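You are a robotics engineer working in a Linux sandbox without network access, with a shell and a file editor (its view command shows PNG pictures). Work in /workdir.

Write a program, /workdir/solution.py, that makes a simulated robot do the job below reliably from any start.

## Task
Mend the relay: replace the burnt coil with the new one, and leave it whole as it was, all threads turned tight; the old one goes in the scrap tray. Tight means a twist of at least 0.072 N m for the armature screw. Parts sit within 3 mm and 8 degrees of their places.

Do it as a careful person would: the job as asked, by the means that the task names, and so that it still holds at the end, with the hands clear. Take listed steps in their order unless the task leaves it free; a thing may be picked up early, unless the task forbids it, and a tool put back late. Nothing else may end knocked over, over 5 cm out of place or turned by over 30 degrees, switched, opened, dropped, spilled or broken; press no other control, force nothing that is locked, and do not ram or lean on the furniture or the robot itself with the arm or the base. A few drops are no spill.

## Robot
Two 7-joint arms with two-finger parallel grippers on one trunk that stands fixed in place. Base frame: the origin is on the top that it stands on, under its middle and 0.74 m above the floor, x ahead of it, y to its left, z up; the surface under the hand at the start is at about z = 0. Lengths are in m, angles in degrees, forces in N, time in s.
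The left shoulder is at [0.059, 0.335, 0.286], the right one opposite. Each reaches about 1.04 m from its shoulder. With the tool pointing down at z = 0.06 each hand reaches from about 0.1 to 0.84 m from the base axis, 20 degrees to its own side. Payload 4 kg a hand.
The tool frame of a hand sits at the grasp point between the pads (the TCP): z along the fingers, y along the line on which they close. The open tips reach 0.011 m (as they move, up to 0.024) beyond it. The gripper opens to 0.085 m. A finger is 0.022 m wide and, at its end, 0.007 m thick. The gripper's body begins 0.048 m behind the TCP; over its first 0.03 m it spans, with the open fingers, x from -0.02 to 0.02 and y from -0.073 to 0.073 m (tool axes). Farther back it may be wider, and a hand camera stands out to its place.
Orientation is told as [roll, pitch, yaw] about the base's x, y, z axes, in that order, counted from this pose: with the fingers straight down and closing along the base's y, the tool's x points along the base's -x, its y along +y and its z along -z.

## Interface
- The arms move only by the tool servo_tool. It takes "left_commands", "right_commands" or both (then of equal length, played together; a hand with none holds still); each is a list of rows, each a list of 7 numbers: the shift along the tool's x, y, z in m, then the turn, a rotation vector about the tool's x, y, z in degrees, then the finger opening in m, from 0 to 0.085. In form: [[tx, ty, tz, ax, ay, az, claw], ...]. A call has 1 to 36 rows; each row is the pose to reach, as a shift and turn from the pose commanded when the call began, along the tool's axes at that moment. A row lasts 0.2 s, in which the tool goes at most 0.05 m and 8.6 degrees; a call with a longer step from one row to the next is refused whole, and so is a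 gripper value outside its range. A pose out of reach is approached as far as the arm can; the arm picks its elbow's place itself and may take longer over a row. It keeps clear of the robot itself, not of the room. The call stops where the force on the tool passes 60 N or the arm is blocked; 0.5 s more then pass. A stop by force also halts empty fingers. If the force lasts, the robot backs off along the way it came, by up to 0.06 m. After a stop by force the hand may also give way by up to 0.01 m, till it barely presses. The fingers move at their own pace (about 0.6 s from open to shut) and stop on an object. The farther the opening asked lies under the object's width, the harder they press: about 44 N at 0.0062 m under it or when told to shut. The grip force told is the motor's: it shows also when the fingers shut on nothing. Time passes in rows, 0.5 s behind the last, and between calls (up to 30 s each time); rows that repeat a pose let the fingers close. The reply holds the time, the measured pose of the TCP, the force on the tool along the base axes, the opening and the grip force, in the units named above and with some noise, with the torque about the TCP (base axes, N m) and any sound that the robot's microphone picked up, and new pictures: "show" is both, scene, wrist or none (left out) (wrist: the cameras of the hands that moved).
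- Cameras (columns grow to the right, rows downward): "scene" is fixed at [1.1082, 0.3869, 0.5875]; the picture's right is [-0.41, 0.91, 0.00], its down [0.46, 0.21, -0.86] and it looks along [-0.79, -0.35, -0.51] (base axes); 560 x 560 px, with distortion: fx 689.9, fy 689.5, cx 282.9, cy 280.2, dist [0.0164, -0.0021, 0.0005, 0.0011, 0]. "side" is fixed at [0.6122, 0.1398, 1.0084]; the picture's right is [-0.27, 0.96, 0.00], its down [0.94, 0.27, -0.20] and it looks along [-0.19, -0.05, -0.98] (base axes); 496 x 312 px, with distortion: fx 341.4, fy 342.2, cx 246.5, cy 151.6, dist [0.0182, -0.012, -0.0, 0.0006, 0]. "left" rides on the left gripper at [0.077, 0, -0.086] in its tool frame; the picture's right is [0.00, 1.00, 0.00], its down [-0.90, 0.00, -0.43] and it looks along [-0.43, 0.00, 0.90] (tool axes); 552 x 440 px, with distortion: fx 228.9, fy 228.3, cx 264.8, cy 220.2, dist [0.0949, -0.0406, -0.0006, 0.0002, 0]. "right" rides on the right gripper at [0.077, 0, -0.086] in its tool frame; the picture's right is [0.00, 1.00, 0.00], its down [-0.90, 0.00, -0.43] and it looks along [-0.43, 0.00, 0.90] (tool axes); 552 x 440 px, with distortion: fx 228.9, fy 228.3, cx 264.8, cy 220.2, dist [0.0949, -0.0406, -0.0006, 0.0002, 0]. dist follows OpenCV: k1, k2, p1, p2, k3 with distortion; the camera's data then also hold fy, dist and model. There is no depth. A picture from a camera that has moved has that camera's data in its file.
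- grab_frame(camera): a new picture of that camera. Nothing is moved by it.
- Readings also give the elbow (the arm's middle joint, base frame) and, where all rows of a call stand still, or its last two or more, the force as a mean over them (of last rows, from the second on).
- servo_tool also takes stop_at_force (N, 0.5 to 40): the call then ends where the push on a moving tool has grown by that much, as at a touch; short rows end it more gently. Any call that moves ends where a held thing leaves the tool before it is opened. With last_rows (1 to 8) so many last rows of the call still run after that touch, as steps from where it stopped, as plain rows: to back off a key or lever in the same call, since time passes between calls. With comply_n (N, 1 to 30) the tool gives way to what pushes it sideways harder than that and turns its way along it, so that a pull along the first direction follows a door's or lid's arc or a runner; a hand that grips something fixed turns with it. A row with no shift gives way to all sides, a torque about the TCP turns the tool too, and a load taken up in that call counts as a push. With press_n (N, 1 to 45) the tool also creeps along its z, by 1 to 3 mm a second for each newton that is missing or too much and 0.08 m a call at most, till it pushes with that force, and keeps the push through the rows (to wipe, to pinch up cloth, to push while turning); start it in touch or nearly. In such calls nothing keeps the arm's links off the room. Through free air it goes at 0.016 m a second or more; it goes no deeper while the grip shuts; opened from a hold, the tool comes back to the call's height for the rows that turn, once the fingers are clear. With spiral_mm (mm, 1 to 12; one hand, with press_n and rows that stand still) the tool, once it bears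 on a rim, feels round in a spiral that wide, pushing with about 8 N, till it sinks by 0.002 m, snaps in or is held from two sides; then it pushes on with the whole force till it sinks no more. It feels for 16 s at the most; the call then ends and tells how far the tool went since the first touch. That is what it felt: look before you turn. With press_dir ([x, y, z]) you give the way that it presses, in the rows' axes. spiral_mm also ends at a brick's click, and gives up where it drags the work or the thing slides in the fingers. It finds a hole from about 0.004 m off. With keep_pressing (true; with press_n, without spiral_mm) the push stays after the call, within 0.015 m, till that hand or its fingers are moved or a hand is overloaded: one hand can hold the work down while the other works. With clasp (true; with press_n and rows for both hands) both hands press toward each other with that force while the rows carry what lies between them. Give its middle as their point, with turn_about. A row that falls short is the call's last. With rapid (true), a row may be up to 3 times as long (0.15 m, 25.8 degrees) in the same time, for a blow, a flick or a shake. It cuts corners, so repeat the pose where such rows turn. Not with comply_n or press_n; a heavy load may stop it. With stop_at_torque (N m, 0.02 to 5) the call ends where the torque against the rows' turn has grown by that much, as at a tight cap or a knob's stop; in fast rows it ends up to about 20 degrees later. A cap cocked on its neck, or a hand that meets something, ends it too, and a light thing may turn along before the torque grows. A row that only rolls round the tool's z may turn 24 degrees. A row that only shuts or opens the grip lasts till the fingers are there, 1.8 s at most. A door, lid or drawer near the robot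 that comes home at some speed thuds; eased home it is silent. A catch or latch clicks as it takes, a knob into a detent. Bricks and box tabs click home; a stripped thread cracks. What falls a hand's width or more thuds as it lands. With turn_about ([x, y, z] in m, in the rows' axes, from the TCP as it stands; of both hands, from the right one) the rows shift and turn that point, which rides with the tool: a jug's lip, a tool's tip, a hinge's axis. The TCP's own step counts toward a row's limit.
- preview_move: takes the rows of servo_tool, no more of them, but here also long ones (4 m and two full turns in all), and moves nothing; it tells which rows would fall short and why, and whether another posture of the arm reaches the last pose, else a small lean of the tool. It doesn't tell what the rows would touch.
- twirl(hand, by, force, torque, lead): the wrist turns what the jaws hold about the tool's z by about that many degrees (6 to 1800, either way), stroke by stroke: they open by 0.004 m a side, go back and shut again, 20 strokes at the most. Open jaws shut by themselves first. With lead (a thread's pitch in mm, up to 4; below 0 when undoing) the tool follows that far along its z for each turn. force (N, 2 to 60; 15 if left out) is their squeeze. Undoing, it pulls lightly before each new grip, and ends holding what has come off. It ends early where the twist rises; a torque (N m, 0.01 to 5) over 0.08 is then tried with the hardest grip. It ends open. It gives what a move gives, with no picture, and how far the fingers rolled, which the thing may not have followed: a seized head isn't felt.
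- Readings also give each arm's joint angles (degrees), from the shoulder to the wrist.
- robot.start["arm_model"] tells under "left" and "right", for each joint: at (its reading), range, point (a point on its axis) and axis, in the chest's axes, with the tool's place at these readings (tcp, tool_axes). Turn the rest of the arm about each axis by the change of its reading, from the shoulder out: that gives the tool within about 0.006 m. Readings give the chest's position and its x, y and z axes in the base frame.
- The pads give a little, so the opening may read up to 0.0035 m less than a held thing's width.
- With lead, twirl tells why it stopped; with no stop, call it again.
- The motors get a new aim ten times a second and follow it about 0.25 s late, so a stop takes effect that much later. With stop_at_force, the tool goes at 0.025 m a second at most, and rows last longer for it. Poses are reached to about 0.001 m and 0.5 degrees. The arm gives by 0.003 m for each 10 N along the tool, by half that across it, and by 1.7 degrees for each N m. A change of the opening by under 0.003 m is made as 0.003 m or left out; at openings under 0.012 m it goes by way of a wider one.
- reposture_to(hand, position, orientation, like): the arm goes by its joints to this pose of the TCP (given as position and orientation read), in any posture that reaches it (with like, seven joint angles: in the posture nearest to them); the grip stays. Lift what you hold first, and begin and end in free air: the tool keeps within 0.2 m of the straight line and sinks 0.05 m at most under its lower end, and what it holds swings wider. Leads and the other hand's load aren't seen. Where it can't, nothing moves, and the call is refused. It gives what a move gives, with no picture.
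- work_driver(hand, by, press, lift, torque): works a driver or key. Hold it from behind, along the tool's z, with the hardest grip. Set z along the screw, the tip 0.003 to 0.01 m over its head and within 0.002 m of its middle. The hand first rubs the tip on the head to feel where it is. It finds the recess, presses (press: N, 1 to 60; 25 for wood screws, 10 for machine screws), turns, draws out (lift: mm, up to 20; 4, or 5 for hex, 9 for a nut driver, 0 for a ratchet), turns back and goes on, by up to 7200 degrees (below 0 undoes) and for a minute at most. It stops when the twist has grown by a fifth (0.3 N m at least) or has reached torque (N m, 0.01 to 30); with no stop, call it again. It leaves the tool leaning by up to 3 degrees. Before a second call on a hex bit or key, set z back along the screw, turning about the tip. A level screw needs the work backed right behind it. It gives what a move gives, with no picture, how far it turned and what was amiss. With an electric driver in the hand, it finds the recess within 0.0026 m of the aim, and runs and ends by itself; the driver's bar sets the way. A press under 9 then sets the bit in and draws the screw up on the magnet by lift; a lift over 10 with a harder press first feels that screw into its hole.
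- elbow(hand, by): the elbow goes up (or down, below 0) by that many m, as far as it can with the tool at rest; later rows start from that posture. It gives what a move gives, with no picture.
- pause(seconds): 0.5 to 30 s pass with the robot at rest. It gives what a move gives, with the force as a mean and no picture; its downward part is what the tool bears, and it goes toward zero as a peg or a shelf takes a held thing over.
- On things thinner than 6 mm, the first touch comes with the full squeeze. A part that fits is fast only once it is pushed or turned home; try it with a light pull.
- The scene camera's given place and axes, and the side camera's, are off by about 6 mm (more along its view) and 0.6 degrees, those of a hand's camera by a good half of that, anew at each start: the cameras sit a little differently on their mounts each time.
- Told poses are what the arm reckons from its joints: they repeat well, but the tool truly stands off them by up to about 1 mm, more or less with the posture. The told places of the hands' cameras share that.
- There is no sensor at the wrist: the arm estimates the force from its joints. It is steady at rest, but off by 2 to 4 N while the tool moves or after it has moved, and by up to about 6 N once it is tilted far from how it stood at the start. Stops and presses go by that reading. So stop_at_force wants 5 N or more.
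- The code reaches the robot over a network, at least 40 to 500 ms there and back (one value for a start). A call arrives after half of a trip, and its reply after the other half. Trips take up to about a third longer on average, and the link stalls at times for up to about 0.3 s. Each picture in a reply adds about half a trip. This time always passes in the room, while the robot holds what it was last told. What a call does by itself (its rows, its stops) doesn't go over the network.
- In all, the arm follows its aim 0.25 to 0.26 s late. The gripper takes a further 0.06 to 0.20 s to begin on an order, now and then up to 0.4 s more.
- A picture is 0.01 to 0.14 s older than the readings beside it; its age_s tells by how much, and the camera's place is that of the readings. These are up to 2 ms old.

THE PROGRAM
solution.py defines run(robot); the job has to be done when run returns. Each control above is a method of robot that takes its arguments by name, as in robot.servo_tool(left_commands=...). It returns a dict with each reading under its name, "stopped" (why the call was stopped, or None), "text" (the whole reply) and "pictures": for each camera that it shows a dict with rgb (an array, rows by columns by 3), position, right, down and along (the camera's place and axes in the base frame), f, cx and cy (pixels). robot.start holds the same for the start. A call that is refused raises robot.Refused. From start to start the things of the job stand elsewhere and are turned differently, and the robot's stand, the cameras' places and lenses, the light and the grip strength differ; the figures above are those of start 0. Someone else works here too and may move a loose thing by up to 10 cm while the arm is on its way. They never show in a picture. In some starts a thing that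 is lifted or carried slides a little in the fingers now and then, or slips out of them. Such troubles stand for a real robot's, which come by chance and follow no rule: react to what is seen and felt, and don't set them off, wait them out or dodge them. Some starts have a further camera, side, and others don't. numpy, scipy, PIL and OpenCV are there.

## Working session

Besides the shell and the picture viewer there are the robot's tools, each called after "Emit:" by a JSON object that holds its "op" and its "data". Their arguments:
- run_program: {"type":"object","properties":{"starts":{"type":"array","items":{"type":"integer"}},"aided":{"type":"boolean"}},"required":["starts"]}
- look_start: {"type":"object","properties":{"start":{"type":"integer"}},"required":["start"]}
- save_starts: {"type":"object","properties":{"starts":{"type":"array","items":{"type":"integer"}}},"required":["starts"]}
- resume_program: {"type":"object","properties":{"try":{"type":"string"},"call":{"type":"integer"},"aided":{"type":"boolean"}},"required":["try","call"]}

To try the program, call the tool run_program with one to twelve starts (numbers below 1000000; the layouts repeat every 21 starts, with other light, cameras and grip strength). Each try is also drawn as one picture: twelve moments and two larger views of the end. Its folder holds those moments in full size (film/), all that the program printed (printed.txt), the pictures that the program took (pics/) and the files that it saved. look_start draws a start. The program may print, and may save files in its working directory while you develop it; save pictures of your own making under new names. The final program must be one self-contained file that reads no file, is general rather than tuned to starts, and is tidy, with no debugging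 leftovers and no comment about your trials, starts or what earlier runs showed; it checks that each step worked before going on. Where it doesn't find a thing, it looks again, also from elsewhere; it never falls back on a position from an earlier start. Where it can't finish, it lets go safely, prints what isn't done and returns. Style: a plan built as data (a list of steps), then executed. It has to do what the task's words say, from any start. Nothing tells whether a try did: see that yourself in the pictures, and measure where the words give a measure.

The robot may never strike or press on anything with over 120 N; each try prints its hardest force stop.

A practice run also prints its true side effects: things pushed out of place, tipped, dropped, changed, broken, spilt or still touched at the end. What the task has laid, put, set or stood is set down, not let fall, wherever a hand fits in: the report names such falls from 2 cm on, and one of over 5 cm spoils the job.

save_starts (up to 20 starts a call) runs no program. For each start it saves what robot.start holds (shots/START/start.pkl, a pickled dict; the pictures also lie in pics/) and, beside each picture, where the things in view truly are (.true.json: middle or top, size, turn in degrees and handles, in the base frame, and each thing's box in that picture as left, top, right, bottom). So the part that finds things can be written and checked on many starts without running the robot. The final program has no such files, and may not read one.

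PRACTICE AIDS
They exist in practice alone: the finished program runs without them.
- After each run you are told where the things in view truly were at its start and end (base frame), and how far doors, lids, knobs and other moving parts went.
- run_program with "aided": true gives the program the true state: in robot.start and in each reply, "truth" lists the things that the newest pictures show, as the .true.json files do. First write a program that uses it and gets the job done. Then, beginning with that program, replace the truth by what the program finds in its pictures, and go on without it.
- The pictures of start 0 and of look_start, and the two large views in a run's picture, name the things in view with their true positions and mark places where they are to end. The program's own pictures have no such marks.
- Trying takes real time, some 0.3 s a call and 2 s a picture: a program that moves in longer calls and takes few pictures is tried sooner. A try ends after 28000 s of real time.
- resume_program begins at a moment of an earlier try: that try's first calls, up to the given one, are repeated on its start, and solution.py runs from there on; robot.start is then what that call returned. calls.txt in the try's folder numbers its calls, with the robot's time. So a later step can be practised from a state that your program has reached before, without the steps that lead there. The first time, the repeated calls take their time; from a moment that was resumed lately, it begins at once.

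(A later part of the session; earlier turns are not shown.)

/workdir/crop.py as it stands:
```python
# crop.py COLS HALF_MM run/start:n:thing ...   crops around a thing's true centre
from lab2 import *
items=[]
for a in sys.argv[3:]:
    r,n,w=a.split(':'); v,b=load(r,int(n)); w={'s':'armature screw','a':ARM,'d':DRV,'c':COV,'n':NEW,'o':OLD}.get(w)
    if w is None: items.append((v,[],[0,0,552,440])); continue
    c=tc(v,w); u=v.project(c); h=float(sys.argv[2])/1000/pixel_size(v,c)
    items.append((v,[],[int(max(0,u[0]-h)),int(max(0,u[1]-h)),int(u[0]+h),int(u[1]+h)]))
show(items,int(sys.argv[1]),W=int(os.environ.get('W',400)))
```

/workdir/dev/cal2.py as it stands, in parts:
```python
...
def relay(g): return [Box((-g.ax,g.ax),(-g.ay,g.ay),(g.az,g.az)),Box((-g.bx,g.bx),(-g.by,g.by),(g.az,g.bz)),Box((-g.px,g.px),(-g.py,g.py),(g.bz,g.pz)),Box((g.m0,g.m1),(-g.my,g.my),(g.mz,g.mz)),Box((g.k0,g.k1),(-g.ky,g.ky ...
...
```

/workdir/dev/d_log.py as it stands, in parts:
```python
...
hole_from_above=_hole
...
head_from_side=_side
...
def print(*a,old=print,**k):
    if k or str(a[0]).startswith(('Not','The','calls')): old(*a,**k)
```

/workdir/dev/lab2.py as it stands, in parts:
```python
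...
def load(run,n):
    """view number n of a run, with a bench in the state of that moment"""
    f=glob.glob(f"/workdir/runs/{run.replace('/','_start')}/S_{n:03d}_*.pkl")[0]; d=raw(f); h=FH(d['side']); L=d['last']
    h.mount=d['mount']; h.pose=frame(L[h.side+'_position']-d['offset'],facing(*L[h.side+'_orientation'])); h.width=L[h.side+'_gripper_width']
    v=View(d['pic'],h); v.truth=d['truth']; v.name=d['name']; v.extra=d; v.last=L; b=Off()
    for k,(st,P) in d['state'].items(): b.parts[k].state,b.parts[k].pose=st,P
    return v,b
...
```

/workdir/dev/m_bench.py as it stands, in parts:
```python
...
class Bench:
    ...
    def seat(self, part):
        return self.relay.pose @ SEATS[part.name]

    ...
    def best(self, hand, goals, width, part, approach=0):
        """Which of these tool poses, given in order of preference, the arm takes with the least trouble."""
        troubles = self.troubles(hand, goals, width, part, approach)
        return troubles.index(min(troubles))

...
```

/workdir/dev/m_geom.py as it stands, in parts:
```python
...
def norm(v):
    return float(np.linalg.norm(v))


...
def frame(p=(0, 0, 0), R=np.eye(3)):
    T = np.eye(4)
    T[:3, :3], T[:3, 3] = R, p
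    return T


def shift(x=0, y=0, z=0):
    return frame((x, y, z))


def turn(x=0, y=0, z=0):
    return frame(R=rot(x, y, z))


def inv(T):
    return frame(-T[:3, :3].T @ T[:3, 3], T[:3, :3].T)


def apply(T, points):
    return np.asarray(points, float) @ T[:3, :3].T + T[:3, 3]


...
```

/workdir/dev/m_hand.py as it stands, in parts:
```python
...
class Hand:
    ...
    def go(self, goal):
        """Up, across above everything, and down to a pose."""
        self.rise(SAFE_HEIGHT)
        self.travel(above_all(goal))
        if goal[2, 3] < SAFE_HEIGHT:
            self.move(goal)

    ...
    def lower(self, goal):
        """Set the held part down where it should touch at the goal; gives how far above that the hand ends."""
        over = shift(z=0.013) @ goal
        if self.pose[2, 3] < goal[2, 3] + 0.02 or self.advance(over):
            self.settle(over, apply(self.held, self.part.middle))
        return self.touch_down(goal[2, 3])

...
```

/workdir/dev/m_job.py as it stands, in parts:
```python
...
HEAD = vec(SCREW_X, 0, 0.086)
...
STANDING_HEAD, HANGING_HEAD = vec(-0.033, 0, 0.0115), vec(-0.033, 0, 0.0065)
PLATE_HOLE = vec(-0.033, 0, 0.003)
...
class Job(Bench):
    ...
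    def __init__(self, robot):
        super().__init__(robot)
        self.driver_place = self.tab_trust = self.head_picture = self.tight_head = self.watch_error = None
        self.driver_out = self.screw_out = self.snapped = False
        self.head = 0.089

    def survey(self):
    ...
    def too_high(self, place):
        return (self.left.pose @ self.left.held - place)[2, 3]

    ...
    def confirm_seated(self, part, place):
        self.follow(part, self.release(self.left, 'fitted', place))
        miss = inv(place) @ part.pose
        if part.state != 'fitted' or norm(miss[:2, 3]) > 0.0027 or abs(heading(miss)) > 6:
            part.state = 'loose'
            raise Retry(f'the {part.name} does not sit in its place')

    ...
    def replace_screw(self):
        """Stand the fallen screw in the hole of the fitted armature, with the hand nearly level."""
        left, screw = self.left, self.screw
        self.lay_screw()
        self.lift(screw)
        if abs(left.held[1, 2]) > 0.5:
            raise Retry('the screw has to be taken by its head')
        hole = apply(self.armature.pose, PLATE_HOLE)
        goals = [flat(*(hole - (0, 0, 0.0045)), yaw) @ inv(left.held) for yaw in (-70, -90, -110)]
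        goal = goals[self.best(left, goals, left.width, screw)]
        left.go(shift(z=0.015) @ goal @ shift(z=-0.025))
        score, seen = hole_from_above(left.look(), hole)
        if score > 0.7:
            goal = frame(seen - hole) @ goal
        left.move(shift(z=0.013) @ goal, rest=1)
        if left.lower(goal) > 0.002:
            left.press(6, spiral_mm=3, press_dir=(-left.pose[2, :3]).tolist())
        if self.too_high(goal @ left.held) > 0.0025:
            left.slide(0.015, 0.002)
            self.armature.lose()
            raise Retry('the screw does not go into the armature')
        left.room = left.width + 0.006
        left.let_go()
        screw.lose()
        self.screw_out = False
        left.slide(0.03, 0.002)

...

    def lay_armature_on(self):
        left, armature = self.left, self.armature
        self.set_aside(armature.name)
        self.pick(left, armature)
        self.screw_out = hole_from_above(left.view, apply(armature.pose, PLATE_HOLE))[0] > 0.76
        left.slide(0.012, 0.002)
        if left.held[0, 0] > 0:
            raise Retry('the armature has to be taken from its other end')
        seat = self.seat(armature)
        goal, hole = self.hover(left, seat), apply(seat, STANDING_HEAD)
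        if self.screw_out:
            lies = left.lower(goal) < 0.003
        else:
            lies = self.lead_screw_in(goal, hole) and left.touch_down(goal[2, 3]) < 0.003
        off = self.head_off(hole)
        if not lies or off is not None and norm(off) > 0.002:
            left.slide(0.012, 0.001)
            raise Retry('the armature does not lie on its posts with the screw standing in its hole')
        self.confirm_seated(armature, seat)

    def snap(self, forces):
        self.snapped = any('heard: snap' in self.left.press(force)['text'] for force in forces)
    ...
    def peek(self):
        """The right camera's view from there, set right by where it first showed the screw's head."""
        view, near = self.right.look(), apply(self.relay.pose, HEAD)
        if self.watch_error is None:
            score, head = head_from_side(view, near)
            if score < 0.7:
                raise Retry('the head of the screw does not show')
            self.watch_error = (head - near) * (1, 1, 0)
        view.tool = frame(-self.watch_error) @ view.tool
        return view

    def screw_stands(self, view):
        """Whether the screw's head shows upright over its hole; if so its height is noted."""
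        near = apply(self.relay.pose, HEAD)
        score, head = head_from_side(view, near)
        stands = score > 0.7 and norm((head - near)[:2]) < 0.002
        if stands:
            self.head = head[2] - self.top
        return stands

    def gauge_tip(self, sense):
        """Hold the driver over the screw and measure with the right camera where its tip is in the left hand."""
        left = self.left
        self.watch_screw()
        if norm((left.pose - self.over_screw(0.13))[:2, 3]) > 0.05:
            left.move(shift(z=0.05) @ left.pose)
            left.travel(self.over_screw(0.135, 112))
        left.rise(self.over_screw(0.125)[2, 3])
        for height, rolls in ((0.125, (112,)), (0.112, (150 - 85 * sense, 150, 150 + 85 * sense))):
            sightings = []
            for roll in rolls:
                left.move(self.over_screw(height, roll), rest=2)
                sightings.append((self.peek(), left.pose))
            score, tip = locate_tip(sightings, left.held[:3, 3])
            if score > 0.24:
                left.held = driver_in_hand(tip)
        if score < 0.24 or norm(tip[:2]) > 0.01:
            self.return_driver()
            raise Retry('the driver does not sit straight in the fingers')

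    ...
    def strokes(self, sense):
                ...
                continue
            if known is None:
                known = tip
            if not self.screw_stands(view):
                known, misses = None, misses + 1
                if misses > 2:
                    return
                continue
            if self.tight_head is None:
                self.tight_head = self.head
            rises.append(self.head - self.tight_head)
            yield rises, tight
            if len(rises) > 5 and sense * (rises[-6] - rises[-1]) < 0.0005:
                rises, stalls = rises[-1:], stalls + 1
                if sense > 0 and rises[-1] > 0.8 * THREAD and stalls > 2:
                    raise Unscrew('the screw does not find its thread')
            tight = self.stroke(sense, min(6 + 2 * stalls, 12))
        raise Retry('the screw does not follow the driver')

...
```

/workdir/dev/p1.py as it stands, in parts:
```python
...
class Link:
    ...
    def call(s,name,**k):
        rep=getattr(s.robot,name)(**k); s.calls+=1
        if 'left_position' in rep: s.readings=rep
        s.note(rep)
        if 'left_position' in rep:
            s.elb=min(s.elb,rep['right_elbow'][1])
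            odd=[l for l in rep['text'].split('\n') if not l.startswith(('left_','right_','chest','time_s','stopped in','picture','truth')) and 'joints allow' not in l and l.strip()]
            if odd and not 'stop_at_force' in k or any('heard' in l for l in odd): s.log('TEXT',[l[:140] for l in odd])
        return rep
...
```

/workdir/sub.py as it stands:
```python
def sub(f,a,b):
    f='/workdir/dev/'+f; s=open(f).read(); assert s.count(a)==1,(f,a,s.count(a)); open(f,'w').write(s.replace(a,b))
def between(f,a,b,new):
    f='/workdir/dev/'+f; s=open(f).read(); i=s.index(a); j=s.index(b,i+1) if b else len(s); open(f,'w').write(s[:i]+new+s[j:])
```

```bash
cd /workdir && W=170 ./lg 046/3 | grep -v "== " | tail -n +9 | grep -vE "match |search screw| peek| side| stroke" | head -60; ./st 046/3
```

```text
[0 t0] AT cross screwdriver [0.243, 0.083, 0.015] yaw -11.0 tilt 0
[13 t1072] close right True 0.0281 [-0.9, 0.3, 1.8] [0.0, -0.1, 168.4] q [68. 42. 0. 106. -0. 33. -80.]
[14 t1074] INHAND cross screwdriver right [19.55 -0.11 11.06] belief [19.08 0. 14.42] yaw -11.0 tilt 1 z 0.026
[20 t1085] hold 004_review_hold 0.60 err [-1.19 2.21 -1.69] yaw -0.0 tilt 45/45
[26 t1098] close left True 0.0292 [0.2, -1.2, -0.8] [41.9, 0.0, -172.0] q [-32. 20. -5. 132. -48. 56. 56.]
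[27 t1099] INHAND cross screwdriver left [0.97 4.42 67.38] belief [0. 0. 67.] yaw -82.0 tilt 45 z 0.129
[40 t1129] tip 008 0.55 [0.69 -1.88 0.78] true 1.7
[54 t1156] tip 013 0.53 [0.62 -0.9 -0.27] true 2.2
[67 t1182] tip 018 0.53 [0.77 -1.31 -0.09] true 2.3
[70 t1191] STOPPED torque stopped in row 17 (l [0.08, -0.44, -0.03] -46.5
[71 t1193] STOPPED torque stopped in row 8 (le [0.44, -0.3, -0.1] -45.8
[72 t1195] MOVED relay armature [0.552, 0.07, 0.104] yaw 180.0 tilt 1
[73 t1197] MOVED relay armature [0.549, 0.084, 0.103] yaw -148.0 tilt 1
[77 t1202] MOVED relay armature [0.548, 0.085, 0.133] yaw -144.0 tilt 2
[78 t1207] MOVED relay armature [0.523, 0.042, 0.133] yaw 88.0 tilt 2
[80 t1211] MOVED relay armature [0.507, -0.08, 0.007] yaw -42.0 tilt 180
[80 t1211] TEXT ['heard: thud']
[85 t1221] tip 024 0.51 [0.28 -0.1 -0.45] true 1.6
[98 t1248] tip 029 0.54 [-0.31 1.04 0.4] true 1.3
[111 t1274] tip 034 0.52 [1.2 -0.84 0.83] true 2.0
[125 t1301] tip 039 0.52 [0.02 -0.23 -0.66] true 1.8
[136 t1329] close right True 0.0283 [-0.3, -2.5, 0.9] [0.2, -45.0, 97.7] q [41. 39. -7. 102. -76. 31. -63.]
[142 t1344] hold 041_review_hold 0.70 err [-0.63 -0.43 -3.77] yaw -0.1 tilt 0/1
[147 t1354] lower driver -0.7 [222.45 87.42] q [69. 42. 0. 106. -0. 32. -79.] err [-0.93 -0.43 -3.37] yaw -0.1 tilt 0/1
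[148 t1356] AT cross screwdriver [0.243, 0.084, 0.015] yaw -11.0 tilt 0
[155 t1374] search armature 043_pick 0.69 [507.89 -76.96 15.2] err [0.89 3.04 8.2] yaw 0.3 tilt 180/180
[155 t1374] TROUBLE Retry the armature has been moved ['tighten_screw:2027', 'set_aside:1566', 'lift:1546', 'pick:1362', 'look:1356']
[168 t1421] close left True 0.0697 [-0.7, -2.0, 2.0] [0.4, -29.8, -131.3] q [27. 62. -1. 65. -31. 64. -59.]
[169 t1423] INHAND relay armature left [2.54 0.26 15.03] belief [-0.19 0. 15.9] yaw -42.0 tilt 180 z 0.018
[170 t1424] spot armature [495.81 236.13 12.1] 0
[173 t1435] REVIEW armature 048_review_hold [2.53 0.21 4.5] [0.16 23.69 -0.09] err [0.08 -4.54 -2.37] yaw -0.1 tilt 67/90
[179 t1447] lower armature -3.2 [489.5 243.6] q [-41. 60. -44. 107. 1. 31. 101.] err [0.22 -3.49 -4.03] yaw 0.1 tilt 90/113
[180 t1449] AT relay armature [0.49, 0.24, 0.011] yaw 179.0 tilt 90
[182 t1452] search armature 049_release 0.75 [490.57 238.61 16.1] err [0.57 -1.39 5.1] yaw -0.1 tilt 76/90
[193 t1486] close left True 0.0697 [-0.2, -1.0, 3.6] [0.0, -30.0, 89.6] q [31. 51. 2. 96. 31. 53. 37.]
[194 t1488] INHAND relay armature left [-1.02 -0.45 12.25] belief [-1.21 0. 10.75] yaw 178.0 tilt 90 z 0.023
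[195 t1489] spot armature [495.81 209.83 4.36] 0
[200 t1504] lower armature 0.6 [489.9 218.5] q [-52. 80. -52. 100. -2. 39. 115.] err [-0.13 0.81 0.26] yaw -0.2 tilt 0/1
[201 t1506] AT relay armature [0.49, 0.21, 0.007] yaw 179.0 tilt 0
[219 t1541] close left True 0.0221 [-1.0, -1.7, 2.1] [0.5, -0.1, -0.3] q [11. 42. -7. 105. 9. 34. 156.]
[219 t1541] hole 058_pick 0.88 [-0.3 0.]
[220 t1543] INHAND relay armature left [7.14 0.54 19.79] belief [6.23 0. 18.69] yaw 180.0 tilt 0 z 0.018
[227 t1557] lower armature 0.4 [558.3 70.1] q [22. 46. -10. 78. 8. 57. 147.] err [0.1 0.02 0.6] yaw 0.1 tilt 0/1
[228 t1558] AT relay armature [0.552, 0.07, 0.084] yaw -180.0 tilt 0
[248 t1607] TROUBLE Retry the fingers met something on their way to the screw ['tighten_screw:2017', 'fit_armature:1756', 'replace_screw:1691', 'lift:1546', 'pick:1376']
[272 t1657] SCREW [0.673, 0.111, 0.004] tilt 87
[273 t1658] SCREW [0.673, 0.11, 0.004] tilt 74
[273 t1658] close left False 0.02 [0.7, 0.8, 0.8] [0.1, 0.0, -148.9] q [19. 61. -2. 58. 2. 61. -52.]
[273 t1658] TROUBLE Retry the grip on the screw is not right ['tighten_screw:2017', 'fit_armature:1756', 'replace_screw:1691', 'lift:1546', 'pick:1386']
[317 t1768] TROUBLE Retry the fingers met something on their way to the screw ['tighten_screw:2017', 'fit_armature:1756', 'replace_screw:1691', 'lift:1546', 'pick:1376']
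[373 t1891] close left True 0.0131 [1.0, -0.6, 1.5] [0.4, 0.2, -150.0] q [21. 61. 1. 58. -1. 61. -49.]
[374 t1893] INHAND armature screw left [8.02 0.02 21.83] belief [7.02 0. 21.83] yaw 16.0 tilt 76 z 0.016
[374 t1893] TROUBLE Retry the screw has to be taken by its head ['tighten_screw:2017', 'fit_armature:1756', 'replace_screw:1693']
[374 t1893] spot screw [489.81 173.58 3.47] 90
[378 t1907] lower screw 0.1 [483.2 173.7] q [31. 46. 2. 98. 17. 45. -43.] err [0.21 -0.38 0.38] yaw -63.8 tilt 0/60
[396 t1942] close left True 0.0092 [-0.1, -1.9, 1.2] [0.2, -0.3, -90.8] q [18. 42. 1. 105. -1. 33. -106.]
[397 t1944] INHAND armature screw left [-12.49 -0.5 21.46] belief [-11.46 0. 21.67] yaw -16.0 tilt 73 z 0.016
[398 t1946] REFUSED reposture_to it found no way there; nothing moved
[402 t1956] hole 105_replace_screw 0.49 [0.3 2.]
[405 t1962] lower screw 0.6 [525.1 87.3] q [-45. 94. -74. 99. 13. 34. 93.] err [0.05 -0.25 1.49] yaw -49.9 tilt 74/0
# 046/3

[0] == tighten G0.55[1,-2,1|1.7] G0.53[1,-1,-0|2.2] G0.53[1,-1,-0|2.3] ! ! 84.1/0T G0.51[0,-0,-0|1.6] G0.54[-0,1,0|1.3] G0.52[1,-1,1|2.0] G0.52[0,-0,-1|1.8] 
[155] Retry the armature has been moved  
[155] == tighten 
[248] Retry the fingers met something on their way to the screw  
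[249] == tighten 
[273] Retry the grip on the screw is not right  
[274] == tighten 
[317] Retry the fingers met something on their way to the screw  
[318] == tighten 
[374] Retry the screw has to be taken by its head  
[381] == tighten G0.53[0,-1,-0|2.8] 88.4/8 88.4/150 88.0 87.6 G0.52[-0,-2,1|2.5] G0.51[1,-1,2|3.1] G0.52[-1,-1,2|2.9] 87.2/94 86.9 G0.52[-1,-2,2|2.5] G0.51[-0,0,1|2.8] 86.5/92 G0.52[-1,-2,2|2.8] G0.50[-1,1,2|3.1] 86.3/90 G0.50[-2,0,0|2.6] 86.1/92 G0.53[-0,1,1|2.5] ! 86.0/24 86.0/154 85.6 ! 85.3/26 85.3/160 G0.50[-0,1,1|2.4] 84.9 G0.50[-0,-1,1|2.5] G0.53[0,1,1|2.0] 84.4/6 84.5/88 84.3/86 84.1/38 ! 84.0/30 84.1F8/29 83.9F8/89 ! ! 83.8F8/36T G0.53[-2,-0,1|1.8] ! ! 83.8F8/8T
```

```bash
cd /workdir && grep " side " runs/046_start3/log.txt | cut -c1-80 | sed -n '1,14p'; W=170 ./lg 046/3 400 412 | cut -c1-140; W=400 ./py crop.py 3 25 046/3:5:a 046/3:105:f 045/3:5:a 046/3:60:a 044/63:62:a 046/3:106:f; ls runs/044_start63 | grep -n release; ls runs/046_start3 | grep -E "S_0(59|60|61)|S_10[4-7]"
```

```text
[34 t1116]  side 005_peek 0.86 h 84.1 u 0.5 true 0.012 74
[69 t1185]  side 019_peek 0.87 h 84.1 u 0.0 true 0.012 74
[89 t1227]  side 025_peek 0.62 h 81.2 u -0.1 true 0.012 74
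[102 t1253]  side 030_peek 0.62 h 81.2 u -0.2 true 0.012 74
[127 t1304]  side 040_peek 0.63 h 81.2 u 0.0 true 0.012 74
[451 t2054]  side 114_peek 0.88 h 88.4 u -0.5 true 0.089 0
[459 t2071]  side 115_peek 0.88 h 88.4 u -0.4 true 0.089 0
[467 t2091]  side 116_peek 0.91 h 88.0 u -0.5 true 0.088 0
[472 t2105]  side 117_peek 0.92 h 87.6 u -0.4 true 0.088 0
[513 t2194]  side 133_peek 0.93 h 87.2 u -0.5 true 0.088 0
[520 t2211]  side 134_peek 0.92 h 86.9 u -0.4 true 0.087 0
[555 t2283]  side 145_peek 0.93 h 86.5 u -0.3 true 0.087 0
[589 t2355]  side 156_peek 0.92 h 86.3 u -0.3 true 0.087 0
[606 t2396]  side 162_peek 0.93 h 86.1 u -0.5 true 0.087 0
[402 t1956] hole 105_replace_screw 0.49 [0.3 2.]
[405 t1962] lower screw 0.6 [525.1 87.3] q [-45. 94. -74. 99. 13. 34. 93.] err [0.05 -0.25 1.49] yaw -49.9 tilt 74/0
[406 t1964] SCREW [0.525, 0.07, 0.082] tilt 0
[412 t1980] match driver parked 106_pick 0.72 d [0.01 -0.19 0.] err [0.31 -0.44 -2.66] yaw 0.1 tilt 0/0
9:S_009_release.pkl
54:S_054_release.pkl
60:S_060_release.pkl
69:S_069_release.pkl
72:S_072_release.pkl
77:S_077_release.pkl
87:S_087_release.pkl
129:S_129_release.pkl
133:S_133_release.pkl
S_059_review_hold.pkl
S_060_release.pkl
S_061_find.pkl
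S_104_pick.pkl
S_105_replace_screw.pkl
S_106_pick.pkl
S_107_pick.pkl
```

View /workdir/m.png

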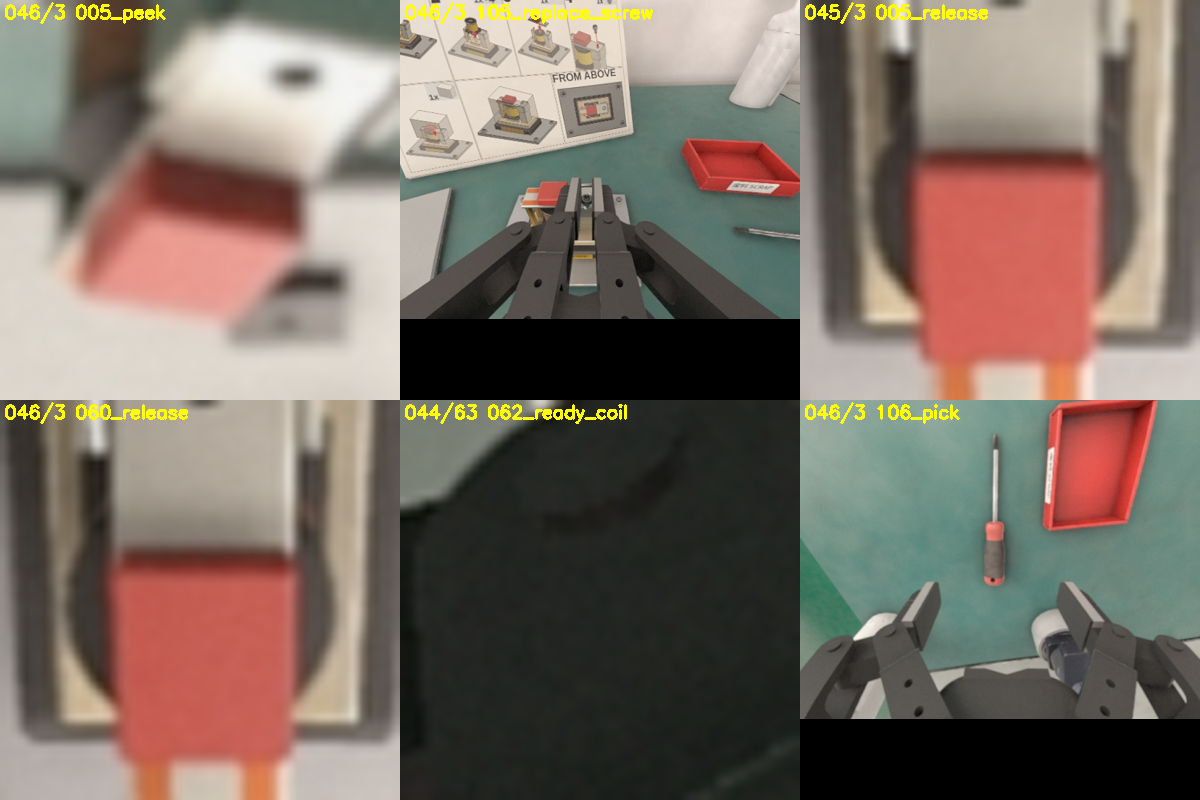

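```bash
cd /workdir && cat > /tmp/q.py <<'EOF'
from lab2 import *
import glob
for f in sorted(glob.glob('/workdir/runs/04[456]*/S_*_release.pkl')+glob.glob('/workdir/runs/035*/S_*_release.pkl')):
    r=f.split('/')[3].replace('_start','/'); n=int(f.split('S_')[1][:3])
    d=raw(f); st,P=d['state']['armature']
    if d['side']!='left' or st!='fitted': continue
    L=d['last']
    if abs(L['left_orientation'][2])>20 or abs(L['left_position'][1]-P[1,3])>.01: continue
    v,b=load(r,n); near=apply(b.seat(b.armature),PLATE_HOLE); s,p=hole_from_above(v,near); t=v.truth['armature screw']
    print(r,n,f'{s:.2f}',((p-near)*1e3).round(1)[:2],t['centre'][2],t['tilt'],end=' | ')
EOF
./py /tmp/q.py
```

```text
035/12 83 0.55 [ 2.  -0.1] 0.082 0 | 035/42 87 0.48 [ 2.  -0.1] 0.082 0 | 035/54 104 0.50 [2.  0.1] 0.082 0 | 035/61 110 0.59 [ 2.  -0.3] 0.082 0 | 044/63 87 0.59 [2.  0.2] 0.082 0 | 044/64 113 0.62 [2.  0.1] 0.083 0 | 044/65 96 0.59 [2.  0.3] 0.082 0 | 044/66 52 0.47 [2.  0.3] 0.077 0 | 044/66 77 0.68 [ 2.  -0.2] 0.077 0 | 044/66 107 0.50 [-2.   1.2] 0.077 0 | 044/66 162 0.55 [ 1.2 -0.4] 0.077 0 | 044/66 216 0.72 [2.  0.1] 0.077 0 | 044/66 241 0.68 [1.6 0. ] 0.077 0 | 044/66 301 0.58 [ 2.  -0.2] 0.077 0 | 044/66 381 0.43 [1.4 0.3] 0.077 0 | 044/66 434 0.60 [ 2.  -0.2] 0.077 0 | 044/66 476 0.76 [ 1.6 -0.1] 0.077 0 | 044/66 501 0.74 [ 1.6 -0.1] 0.077 0 | 044/68 85 0.48 [2.  0.1] 0.082 0 | 044/69 94 0.60 [2.  0.7] 0.082 0 | 044/70 81 0.59 [2.  0.2] 0.082 0 | 044/71 113 0.37 [-2.  -0.9] 0.082 0 | 044/72 89 0.65 [ 2.  -0.1] 0.082 0 | 045/3 5 0.95 [0.2 0.3] 0.004 74 | 046/3 60 0.96 [-0.1  0.3] 0.004 74 | 
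```

```bash
cd /workdir && cat > /tmp/e7.py <<'EOF'
from sub import *
between('m_job.py','''        hole = apply(self.armature.pose, PLATE_HOLE)
        goals''','''        if left.lower(goal) > 0.002:''','''        place = self.seat(self.armature) @ frame(STANDING_HEAD) @ shift(z=-screw.high[2])
        goals = [place @ turn(z=yaw) @ inv(left.held) for yaw in (-70, -90, -110)]
        goal = goals[self.best(left, goals, left.width, screw)]
        left.go(shift(z=0.025) @ goal)
''')
sub('m_job.py','''        if self.too_high(goal @ left.held) > 0.0025:''','''        if self.too_high(place) > 0.0025:''')
sub('m_job.py','''        self.screw_out = hole_from_above(left.view, apply(armature.pose, PLATE_HOLE))[0] > 0.76
''','''        self.check_hole()
''')
sub('m_job.py','''        self.confirm_seated(armature, seat)
''','''        self.confirm_seated(armature, seat)
        self.check_hole()
''')
sub('m_job.py','''    def lay_armature_on(self):''','''    def check_hole(self):
        self.screw_out = bool(hole_from_above(self.left.view, apply(self.armature.pose, PLATE_HOLE))[0] > 0.8)

    def lay_armature_on(self):''')
between('m_job.py','''        """Whether the screw's head shows upright''','''    def gauge_tip(''','''        """Whether the screw's head shows upright over its hole; if so its height is noted.

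        An empty hole looks like a head that is right down, so the head must not have sunk all at once.
        """
        near = apply(self.relay.pose, HEAD)
        score, head = head_from_side(view, near)
        height = head[2] - self.top
        stands = score > 0.7 and norm((head - near)[:2]) < 0.002 and height > self.head - 0.003
        if stands:
            self.head = height
        return stands

''')
sub('m_job.py','''            self.watch_error = (head - near) * (1, 1, 0)
''','''            self.watch_error = (head - near) * (1, 1, 0)
            self.head = self.tight_head = head[2] - self.top
''')
sub('m_job.py','''            if self.tight_head is None:
                self.tight_head = self.head
''','')
sub('m_job.py','''        self.head = 0.089
''','''        self.head = HEAD[2]
''')
EOF
./py /tmp/e7.py && ./mk d_log.py && cat runs/044*/log.txt | grep -o "heard: [a-z ]*" | sort | uniq -c; grep -h "STOPPED torque" runs/044_start63/log.txt | cut -c1-120; grep -n "self.head\b" dev/m_job.py
```

```text
2236 solution.py
smoke ok
      9 heard: pop
      8 heard: snap
      1 heard: thud
[517 t1248] STOPPED torque stopped in row 9 (le [0.5, 0.34, 0.09] -56.5
[526 t1268] STOPPED torque stopped in row 15 (l [0.18, 0.54, 0.11] -37.7
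[527 t1271] STOPPED torque stopped in row 9 (le [0.27, 0.51, -0.04] -34.2
[533 t1283] STOPPED torque stopped in row 18 (l [0.22, 0.19, -0.01] -32.7
[534 t1286] STOPPED torque stopped in row 10 (l [0.54, 0.31, -0.02] -30.1
23:        self.head = HEAD[2]
392:            self.head = self.tight_head = head[2] - self.top
404:        stands = score > 0.7 and norm((head - near)[:2]) < 0.002 and height > self.head - 0.003
406:            self.head = height
472:        nearly_down = sense > 0 and self.head < self.tight_head + 0.0008
488:            goal = self.over_screw(self.head + 0.007, 150 + 90 * sense, AIMS[stalls % len(AIMS)])
504:            rises.append(self.head - self.tight_head)
551:        if self.driver.state == 'lost' and self.armature.state == 'fitted' and self.head > 0.087:
```

Emit:
{"op": "run_program", "data": {"starts": [66,73,74,75,76,77,78,79,80,81,82,88], "aided": true}}

```text
start 66: the program ran to its end; ended at 1682 s after 745 calls; force stops 0; side effects: none; picture: runs/047_start66/film.png
truly, at the start (base frame, m): coil middle [0.825, 0.22, 0.029], turned -122.0 degrees; relay armature middle [0.552, 0.07, 0.084], turned 180.0 degrees; armature screw middle [0.525, 0.07, 0.077], turned 180.0 degrees; relay cover middle [0.55, 0.07, 0.06], turned 180.0 degrees; burnt coil middle [0.556, 0.07, 0.053], turned 180.0 degrees; scrap tray top [0.28, -0.044, 0.004], turned 174.0 degrees; leaflet middle [0.654, -0.182, 0.133], turned -161.0 degrees; scrap tray middle [0.28, -0.044, 0.015], turned 174.0 degrees; cross screwdriver middle [0.243, 0.083, 0.015], turned -11.0 degrees
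truly, at the end (base frame, m): coil middle [0.556, 0.069, 0.053], turned 180.0 degrees; relay armature middle [0.552, 0.07, 0.084], turned -180.0 degrees; armature screw middle [0.525, 0.07, 0.077], turned 103.0 degrees; relay cover middle [0.55, 0.07, 0.06], turned -180.0 degrees; burnt coil middle [0.295, -0.045, 0.025], turned 174.0 degrees; scrap tray top [0.28, -0.044, 0.004], turned 174.0 degrees; leaflet middle [0.654, -0.182, 0.133], turned -161.0 degrees
The relay is mended.
calls 745 time 1682.3

start 73: the program ran to its end; ended at 6569 s after 2613 calls; force stops 0; side effects: none; picture: runs/047_start73/film.png
truly, at the start (base frame, m): coil middle [0.647, -0.001, 0.029], turned -1.0 degrees; relay armature middle [0.502, 0.07, 0.084], turned 180.0 degrees; armature screw middle [0.475, 0.07, 0.077], turned 180.0 degrees; relay cover middle [0.5, 0.07, 0.06], turned 180.0 degrees; burnt coil middle [0.506, 0.07, 0.053], turned 180.0 degrees; scrap tray top [0.195, -0.072, 0.004], turned 177.0 degrees; leaflet middle [0.494, -0.228, 0.133], turned 177.0 degrees; cross screwdriver middle [0.286, 0.162, 0.015], turned 32.0 degrees; scrap tray middle [0.195, -0.072, 0.015], turned 177.0 degrees
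truly, at the end (base frame, m): coil middle [0.506, 0.07, 0.053], turned 0.0 degrees; relay armature middle [0.499, 0.21, 0.007], turned 180.0 degrees; armature screw middle [0.472, 0.213, 0.005], turned -122.0 degrees; relay cover middle [0.643, 0.322, 0.036], turned 140.0 degrees; burnt coil middle [0.21, -0.073, 0.025], turned 176.0 degrees; scrap tray top [0.195, -0.072, 0.004], turned 177.0 degrees; cross screwdriver middle [0.284, 0.16, 0.015], turned 31.0 degrees; kitting board middle [0.744, 0.02, 0.008], turned -159.0 degrees; leaflet middle [0.494, -0.228, 0.133], turned 177.0 degrees
Not done: tighten the armature screw; put the screwdriver back again; snap the cover on; take the hands clear
calls 2611 time 6568.9

start 74: the program ran to its end; ended at 1663 s after 629 calls; force stops 0; side effects: none; picture: runs/047_start74/film.png
truly, at the start (base frame, m): coil middle [0.875, 0.126, 0.029], turned -85.0 degrees; relay armature middle [0.552, 0.12, 0.084], turned 180.0 degrees; armature screw middle [0.525, 0.12, 0.077], turned 180.0 degrees; relay cover middle [0.55, 0.12, 0.06], turned 180.0 degrees; burnt coil middle [0.556, 0.12, 0.053], turned 180.0 degrees; scrap tray top [0.369, 0.051, 0.004], turned 170.0 degrees; leaflet middle [0.475, -0.143, 0.133], turned -178.0 degrees; scrap tray middle [0.369, 0.051, 0.015], turned 170.0 degrees; cross screwdriver middle [0.217, 0.202, 0.015], turned -14.0 degrees
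truly, at the end (base frame, m): coil middle [0.556, 0.12, 0.053], turned 179.0 degrees; relay armature middle [0.552, 0.12, 0.084], turned 180.0 degrees; armature screw middle [0.525, 0.12, 0.077], turned 126.0 degrees; relay cover middle [0.55, 0.12, 0.06], turned 180.0 degrees; burnt coil middle [0.383, 0.049, 0.025], turned 170.0 degrees; scrap tray top [0.369, 0.051, 0.004], turned 170.0 degrees; leaflet middle [0.475, -0.143, 0.133], turned -178.0 degrees
The relay is mended.
calls 629 time 1663.0

start 75: the program ran to its end; ended at 1408 s after 595 calls; force stops 0; side effects: none; picture: runs/047_start75/film.png
truly, at the start (base frame, m): coil middle [0.753, 0.167, 0.029], turned 152.0 degrees; relay armature middle [0.452, 0.07, 0.084], turned 180.0 degrees; armature screw middle [0.425, 0.07, 0.077], turned 180.0 degrees; relay cover middle [0.45, 0.07, 0.06], turned 180.0 degrees; burnt coil middle [0.456, 0.07, 0.053], turned 180.0 degrees; scrap tray top [0.135, 0.002, 0.004], turned -175.0 degrees; leaflet middle [0.402, -0.194, 0.133], turned 173.0 degrees; cross screwdriver middle [0.201, 0.111, 0.015], turned 11.0 degrees; kitting board middle [0.661, 0.1, 0.008], turned 170.0 degrees
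truly, at the end (base frame, m): coil middle [0.456, 0.07, 0.053], turned -180.0 degrees; relay armature middle [0.452, 0.07, 0.084], turned 180.0 degrees; armature screw middle [0.425, 0.07, 0.077], turned -54.0 degrees; relay cover middle [0.45, 0.07, 0.06], turned 180.0 degrees; burnt coil middle [0.15, -0.002, 0.025], turned -178.0 degrees; scrap tray top [0.135, -0.003, 0.004], turned -178.0 degrees; leaflet middle [0.402, -0.194, 0.133], turned 173.0 degrees
The relay is mended.
calls 595 time 1407.7

start 76: the program ran to its end; ended at 1807 s after 743 calls; force stops 0; side effects: none; picture: runs/047_start76/film.png
truly, at the start (base frame, m): coil middle [0.593, 0.078, 0.024], turned -111.0 degrees; relay armature middle [0.502, 0.07, 0.084], turned -180.0 degrees; armature screw middle [0.475, 0.07, 0.077], turned -180.0 degrees; relay cover middle [0.5, 0.07, 0.06], turned -180.0 degrees; burnt coil middle [0.506, 0.07, 0.053], turned -180.0 degrees; scrap tray top [0.187, -0.031, 0.004], turned -167.0 degrees; leaflet middle [0.481, -0.242, 0.133], turned 170.0 degrees; cross screwdriver middle [0.314, 0.136, 0.015], turned 29.0 degrees; scrap tray middle [0.187, -0.031, 0.015], turned -167.0 degrees
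truly, at the end (base frame, m): coil middle [0.506, 0.07, 0.053], turned 0.0 degrees; relay armature middle [0.502, 0.07, 0.084], turned -180.0 degrees; armature screw middle [0.475, 0.07, 0.077], turned 114.0 degrees; relay cover middle [0.5, 0.07, 0.06], turned 180.0 degrees; burnt coil middle [0.201, -0.027, 0.025], turned -167.0 degrees; scrap tray top [0.187, -0.031, 0.004], turned -167.0 degrees; leaflet middle [0.481, -0.242, 0.133], turned 170.0 degrees; cross screwdriver middle [0.312, 0.134, 0.015], turned 29.0 degrees
The relay is mended.
calls 743 time 1807.0

start 77: the program ran to its end; ended at 1913 s after 694 calls; force stops 0; side effects: none; picture: runs/047_start77/film.png
truly, at the start (base frame, m): coil middle [0.624, 0.076, 0.021], turned 51.0 degrees; relay armature middle [0.502, 0.07, 0.084], turned 180.0 degrees; armature screw middle [0.475, 0.07, 0.077], turned 180.0 degrees; relay cover middle [0.5, 0.07, 0.06], turned 180.0 degrees; burnt coil middle [0.506, 0.07, 0.053], turned 180.0 degrees; scrap tray top [0.288, -0.022, 0.004], turned -164.0 degrees; leaflet middle [0.458, -0.235, 0.133], turned -175.0 degrees; scrap tray middle [0.288, -0.022, 0.015], turned -164.0 degrees; cross screwdriver middle [0.155, 0.167, 0.015], turned 24.0 degrees
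truly, at the end (base frame, m): coil middle [0.506, 0.07, 0.053], turned 0.0 degrees; relay armature middle [0.502, 0.07, 0.084], turned -180.0 degrees; armature screw middle [0.475, 0.07, 0.077], turned -52.0 degrees; relay cover middle [0.5, 0.07, 0.06], turned 180.0 degrees; burnt coil middle [0.304, -0.018, 0.025], turned -164.0 degrees; scrap tray top [0.288, -0.023, 0.004], turned -164.0 degrees; leaflet middle [0.458, -0.235, 0.133], turned -175.0 degrees
The relay is mended.
calls 692 time 1912.4

start 78: the program ran to its end; ended at 1458 s after 615 calls; force stops 0; side effects: none; picture: runs/047_start78/film.png
truly, at the start (base frame, m): coil middle [0.794, 0.161, 0.029], turned -53.0 degrees; relay armature middle [0.502, 0.12, 0.084], turned -180.0 degrees; armature screw middle [0.475, 0.12, 0.077], turned -180.0 degrees; relay cover middle [0.5, 0.12, 0.06], turned -180.0 degrees; burnt coil middle [0.506, 0.12, 0.053], turned -180.0 degrees; scrap tray top [0.325, 0.039, 0.004], turned -172.0 degrees; leaflet middle [0.447, -0.178, 0.133], turned 176.0 degrees; scrap tray middle [0.325, 0.039, 0.015], turned -172.0 degrees; cross screwdriver middle [0.294, 0.24, 0.015], turned -35.0 degrees
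truly, at the end (base frame, m): coil middle [0.506, 0.12, 0.053], turned 0.0 degrees; relay armature middle [0.502, 0.12, 0.084], turned -180.0 degrees; armature screw middle [0.475, 0.12, 0.077], turned 126.0 degrees; relay cover middle [0.5, 0.12, 0.06], turned -180.0 degrees; burnt coil middle [0.34, 0.042, 0.025], turned -171.0 degrees; scrap tray top [0.325, 0.039, 0.004], turned -172.0 degrees; leaflet middle [0.447, -0.178, 0.133], turned 176.0 degrees; cross screwdriver middle [0.294, 0.241, 0.015], turned -35.0 degrees
The relay is mended.
calls 614 time 1457.5

start 79: the program ran to its end; ended at 1470 s after 662 calls; force stops 0; side effects: none; picture: runs/047_start79/film.png
truly, at the start (base frame, m): coil middle [0.926, 0.057, 0.021], turned -133.0 degrees; relay armature middle [0.502, 0.07, 0.084], turned 180.0 degrees; armature screw middle [0.475, 0.07, 0.077], turned 180.0 degrees; relay cover middle [0.5, 0.07, 0.06], turned 180.0 degrees; burnt coil middle [0.506, 0.07, 0.053], turned 180.0 degrees; scrap tray top [0.256, -0.057, 0.004], turned 175.0 degrees; leaflet middle [0.538, -0.247, 0.133], turned 176.0 degrees; scrap tray middle [0.256, -0.057, 0.015], turned 175.0 degrees; cross screwdriver middle [0.167, 0.162, 0.015], turned -10.0 degrees
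truly, at the end (base frame, m): coil middle [0.506, 0.07, 0.053], turned -180.0 degrees; relay armature middle [0.502, 0.07, 0.084], turned 180.0 degrees; armature screw middle [0.475, 0.07, 0.077], turned -116.0 degrees; relay cover middle [0.5, 0.07, 0.06], turned 180.0 degrees; burnt coil middle [0.271, -0.059, 0.025], turned 175.0 degrees; scrap tray top [0.256, -0.057, 0.004], turned 175.0 degrees; leaflet middle [0.538, -0.247, 0.133], turned 176.0 degrees
The relay is mended.
calls 662 time 1470.1

start 80: the program ran to its end; ended at 5989 s after 2704 calls; force stops 0; side effects: none; picture: runs/047_start80/film.png
truly, at the start (base frame, m): coil middle [0.812, 0.11, 0.024], turned -122.0 degrees; relay armature middle [0.402, 0.07, 0.084], turned -180.0 degrees; armature screw middle [0.375, 0.07, 0.077], turned -180.0 degrees; relay cover middle [0.4, 0.07, 0.06], turned -180.0 degrees; burnt coil middle [0.406, 0.07, 0.053], turned -180.0 degrees; scrap tray top [0.178, -0.118, 0.004], turned -178.0 degrees; leaflet middle [0.533, -0.209, 0.133], turned -178.0 degrees; kitting board middle [0.72, 0.149, 0.008], turned 151.0 degrees; scrap tray middle [0.178, -0.118, 0.015], turned -178.0 degrees
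truly, at the end (base frame, m): coil middle [0.406, 0.07, 0.053], turned 180.0 degrees; relay armature middle [0.402, 0.07, 0.084], turned -180.0 degrees; armature screw middle [0.363, 0.377, 0.007], turned 72.0 degrees; relay cover middle [0.601, 0.272, 0.036], turned -180.0 degrees; burnt coil middle [0.194, -0.118, 0.025], turned -178.0 degrees; scrap tray top [0.178, -0.118, 0.004], turned -178.0 degrees; cross screwdriver middle [0.039, 0.137, 0.015], turned -19.0 degrees; scrap tray middle [0.178, -0.118, 0.015], turned -178.0 degrees; leaflet middle [0.533, -0.209, 0.133], turned -178.0 degrees
Not done: put the armature on; tighten the armature screw; put the screwdriver back again; snap the cover on; take the hands clear
calls 2704 time 5989.1

start 81: the program ran to its end; ended at 1697 s after 696 calls; force stops 0; side effects: none; picture: runs/047_start81/film.png
truly, at the start (base frame, m): coil middle [0.826, 0.061, 0.029], turned -95.0 degrees; relay armature middle [0.552, 0.07, 0.084], turned -180.0 degrees; armature screw middle [0.525, 0.07, 0.077], turned -180.0 degrees; relay cover middle [0.55, 0.07, 0.06], turned -180.0 degrees; burnt coil middle [0.556, 0.07, 0.053], turned -180.0 degrees; scrap tray top [0.219, 0.009, 0.004], turned 174.0 degrees; leaflet middle [0.451, -0.199, 0.133], turned 179.0 degrees; scrap tray middle [0.219, 0.009, 0.015], turned 174.0 degrees; cross screwdriver middle [0.289, 0.162, 0.015], turned -17.0 degrees
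truly, at the end (base frame, m): coil middle [0.556, 0.07, 0.053], turned 180.0 degrees; relay armature middle [0.552, 0.07, 0.084], turned -180.0 degrees; armature screw middle [0.525, 0.07, 0.077], turned -60.0 degrees; relay cover middle [0.55, 0.07, 0.06], turned 180.0 degrees; burnt coil middle [0.234, 0.008, 0.025], turned 173.0 degrees; scrap tray top [0.219, 0.009, 0.004], turned 174.0 degrees; leaflet middle [0.451, -0.199, 0.133], turned 179.0 degrees; cross screwdriver middle [0.288, 0.163, 0.015], turned -17.0 degrees
The relay is mended.
calls 696 time 1696.8

start 82: the program ran to its end; ended at 1209 s after 461 calls; force stops 0; side effects: none; picture: runs/047_start82/film.png
truly, at the start (base frame, m): coil middle [0.813, 0.036, 0.029], turned 101.0 degrees; relay armature middle [0.502, 0.07, 0.084], turned -180.0 degrees; armature screw middle [0.475, 0.07, 0.077], turned -180.0 degrees; relay cover middle [0.5, 0.07, 0.06], turned -180.0 degrees; burnt coil middle [0.506, 0.07, 0.053], turned -180.0 degrees; scrap tray top [0.254, 0.007, 0.004], turned -172.0 degrees; leaflet middle [0.484, -0.224, 0.133], turned -179.0 degrees; scrap tray middle [0.254, 0.007, 0.015], turned -172.0 degrees; cross screwdriver middle [0.217, 0.191, 0.015], turned 30.0 degrees
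truly, at the end (base frame, m): coil middle [0.481, 0.26, 0.021], turned 45.0 degrees; relay armature middle [0.433, 0.212, 0.049], turned -147.0 degrees; armature screw middle [0.526, -0.015, 0.004], turned -39.0 degrees; relay cover middle [0.62, 0.27, 0.036], turned 180.0 degrees; burnt coil middle [0.44, 0.22, 0.021], turned -137.0 degrees; scrap tray top [0.254, 0.007, 0.004], turned -172.0 degrees; cross screwdriver middle [0.217, 0.191, 0.015], turned 30.0 degrees; scrap tray middle [0.254, 0.007, 0.015], turned -172.0 degrees; leaflet middle [0.484, -0.224, 0.133], turned -179.0 degrees; kitting board middle [0.715, 0.038, 0.008], turned 164.0 degrees
Not done: stand the new coil ready; take the armature off; put the burnt coil in the scrap tray; fit the new coil; put the armature on; tighten the armature screw; put the screwdriver back again; snap the cover on; take the hands clear
calls 461 time 1208.8

start 88: the program ran to its end; ended at 1619 s after 633 calls; force stops 0; side effects: none; picture: runs/047_start88/film.png
truly, at the start (base frame, m): coil middle [0.864, 0.262, 0.024], turned 140.0 degrees; relay armature middle [0.552, 0.12, 0.084], turned 180.0 degrees; armature screw middle [0.525, 0.12, 0.077], turned 180.0 degrees; relay cover middle [0.55, 0.12, 0.06], turned 180.0 degrees; burnt coil middle [0.556, 0.12, 0.053], turned 180.0 degrees; scrap tray top [0.31, -0.008, 0.004], turned -167.0 degrees; cross screwdriver middle [0.332, 0.174, 0.015], turned -36.0 degrees; leaflet middle [0.669, -0.081, 0.133], turned 176.0 degrees; scrap tray middle [0.31, -0.008, 0.015], turned -167.0 degrees
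truly, at the end (base frame, m): coil middle [0.556, 0.12, 0.053], turned -180.0 degrees; relay armature middle [0.552, 0.12, 0.084], turned -180.0 degrees; armature screw middle [0.525, 0.12, 0.082], turned -16.0 degrees; relay cover middle [0.621, 0.321, 0.036], turned 180.0 degrees; burnt coil middle [0.324, -0.004, 0.025], turned -167.0 degrees; scrap tray top [0.31, -0.008, 0.004], turned -167.0 degrees; cross screwdriver middle [0.444, 0.263, 0.012], turned -112.0 degrees
Not done: tighten the armature screw; put the screwdriver back again; snap the cover on; take the hands clear
calls 633 time 1619.4
```

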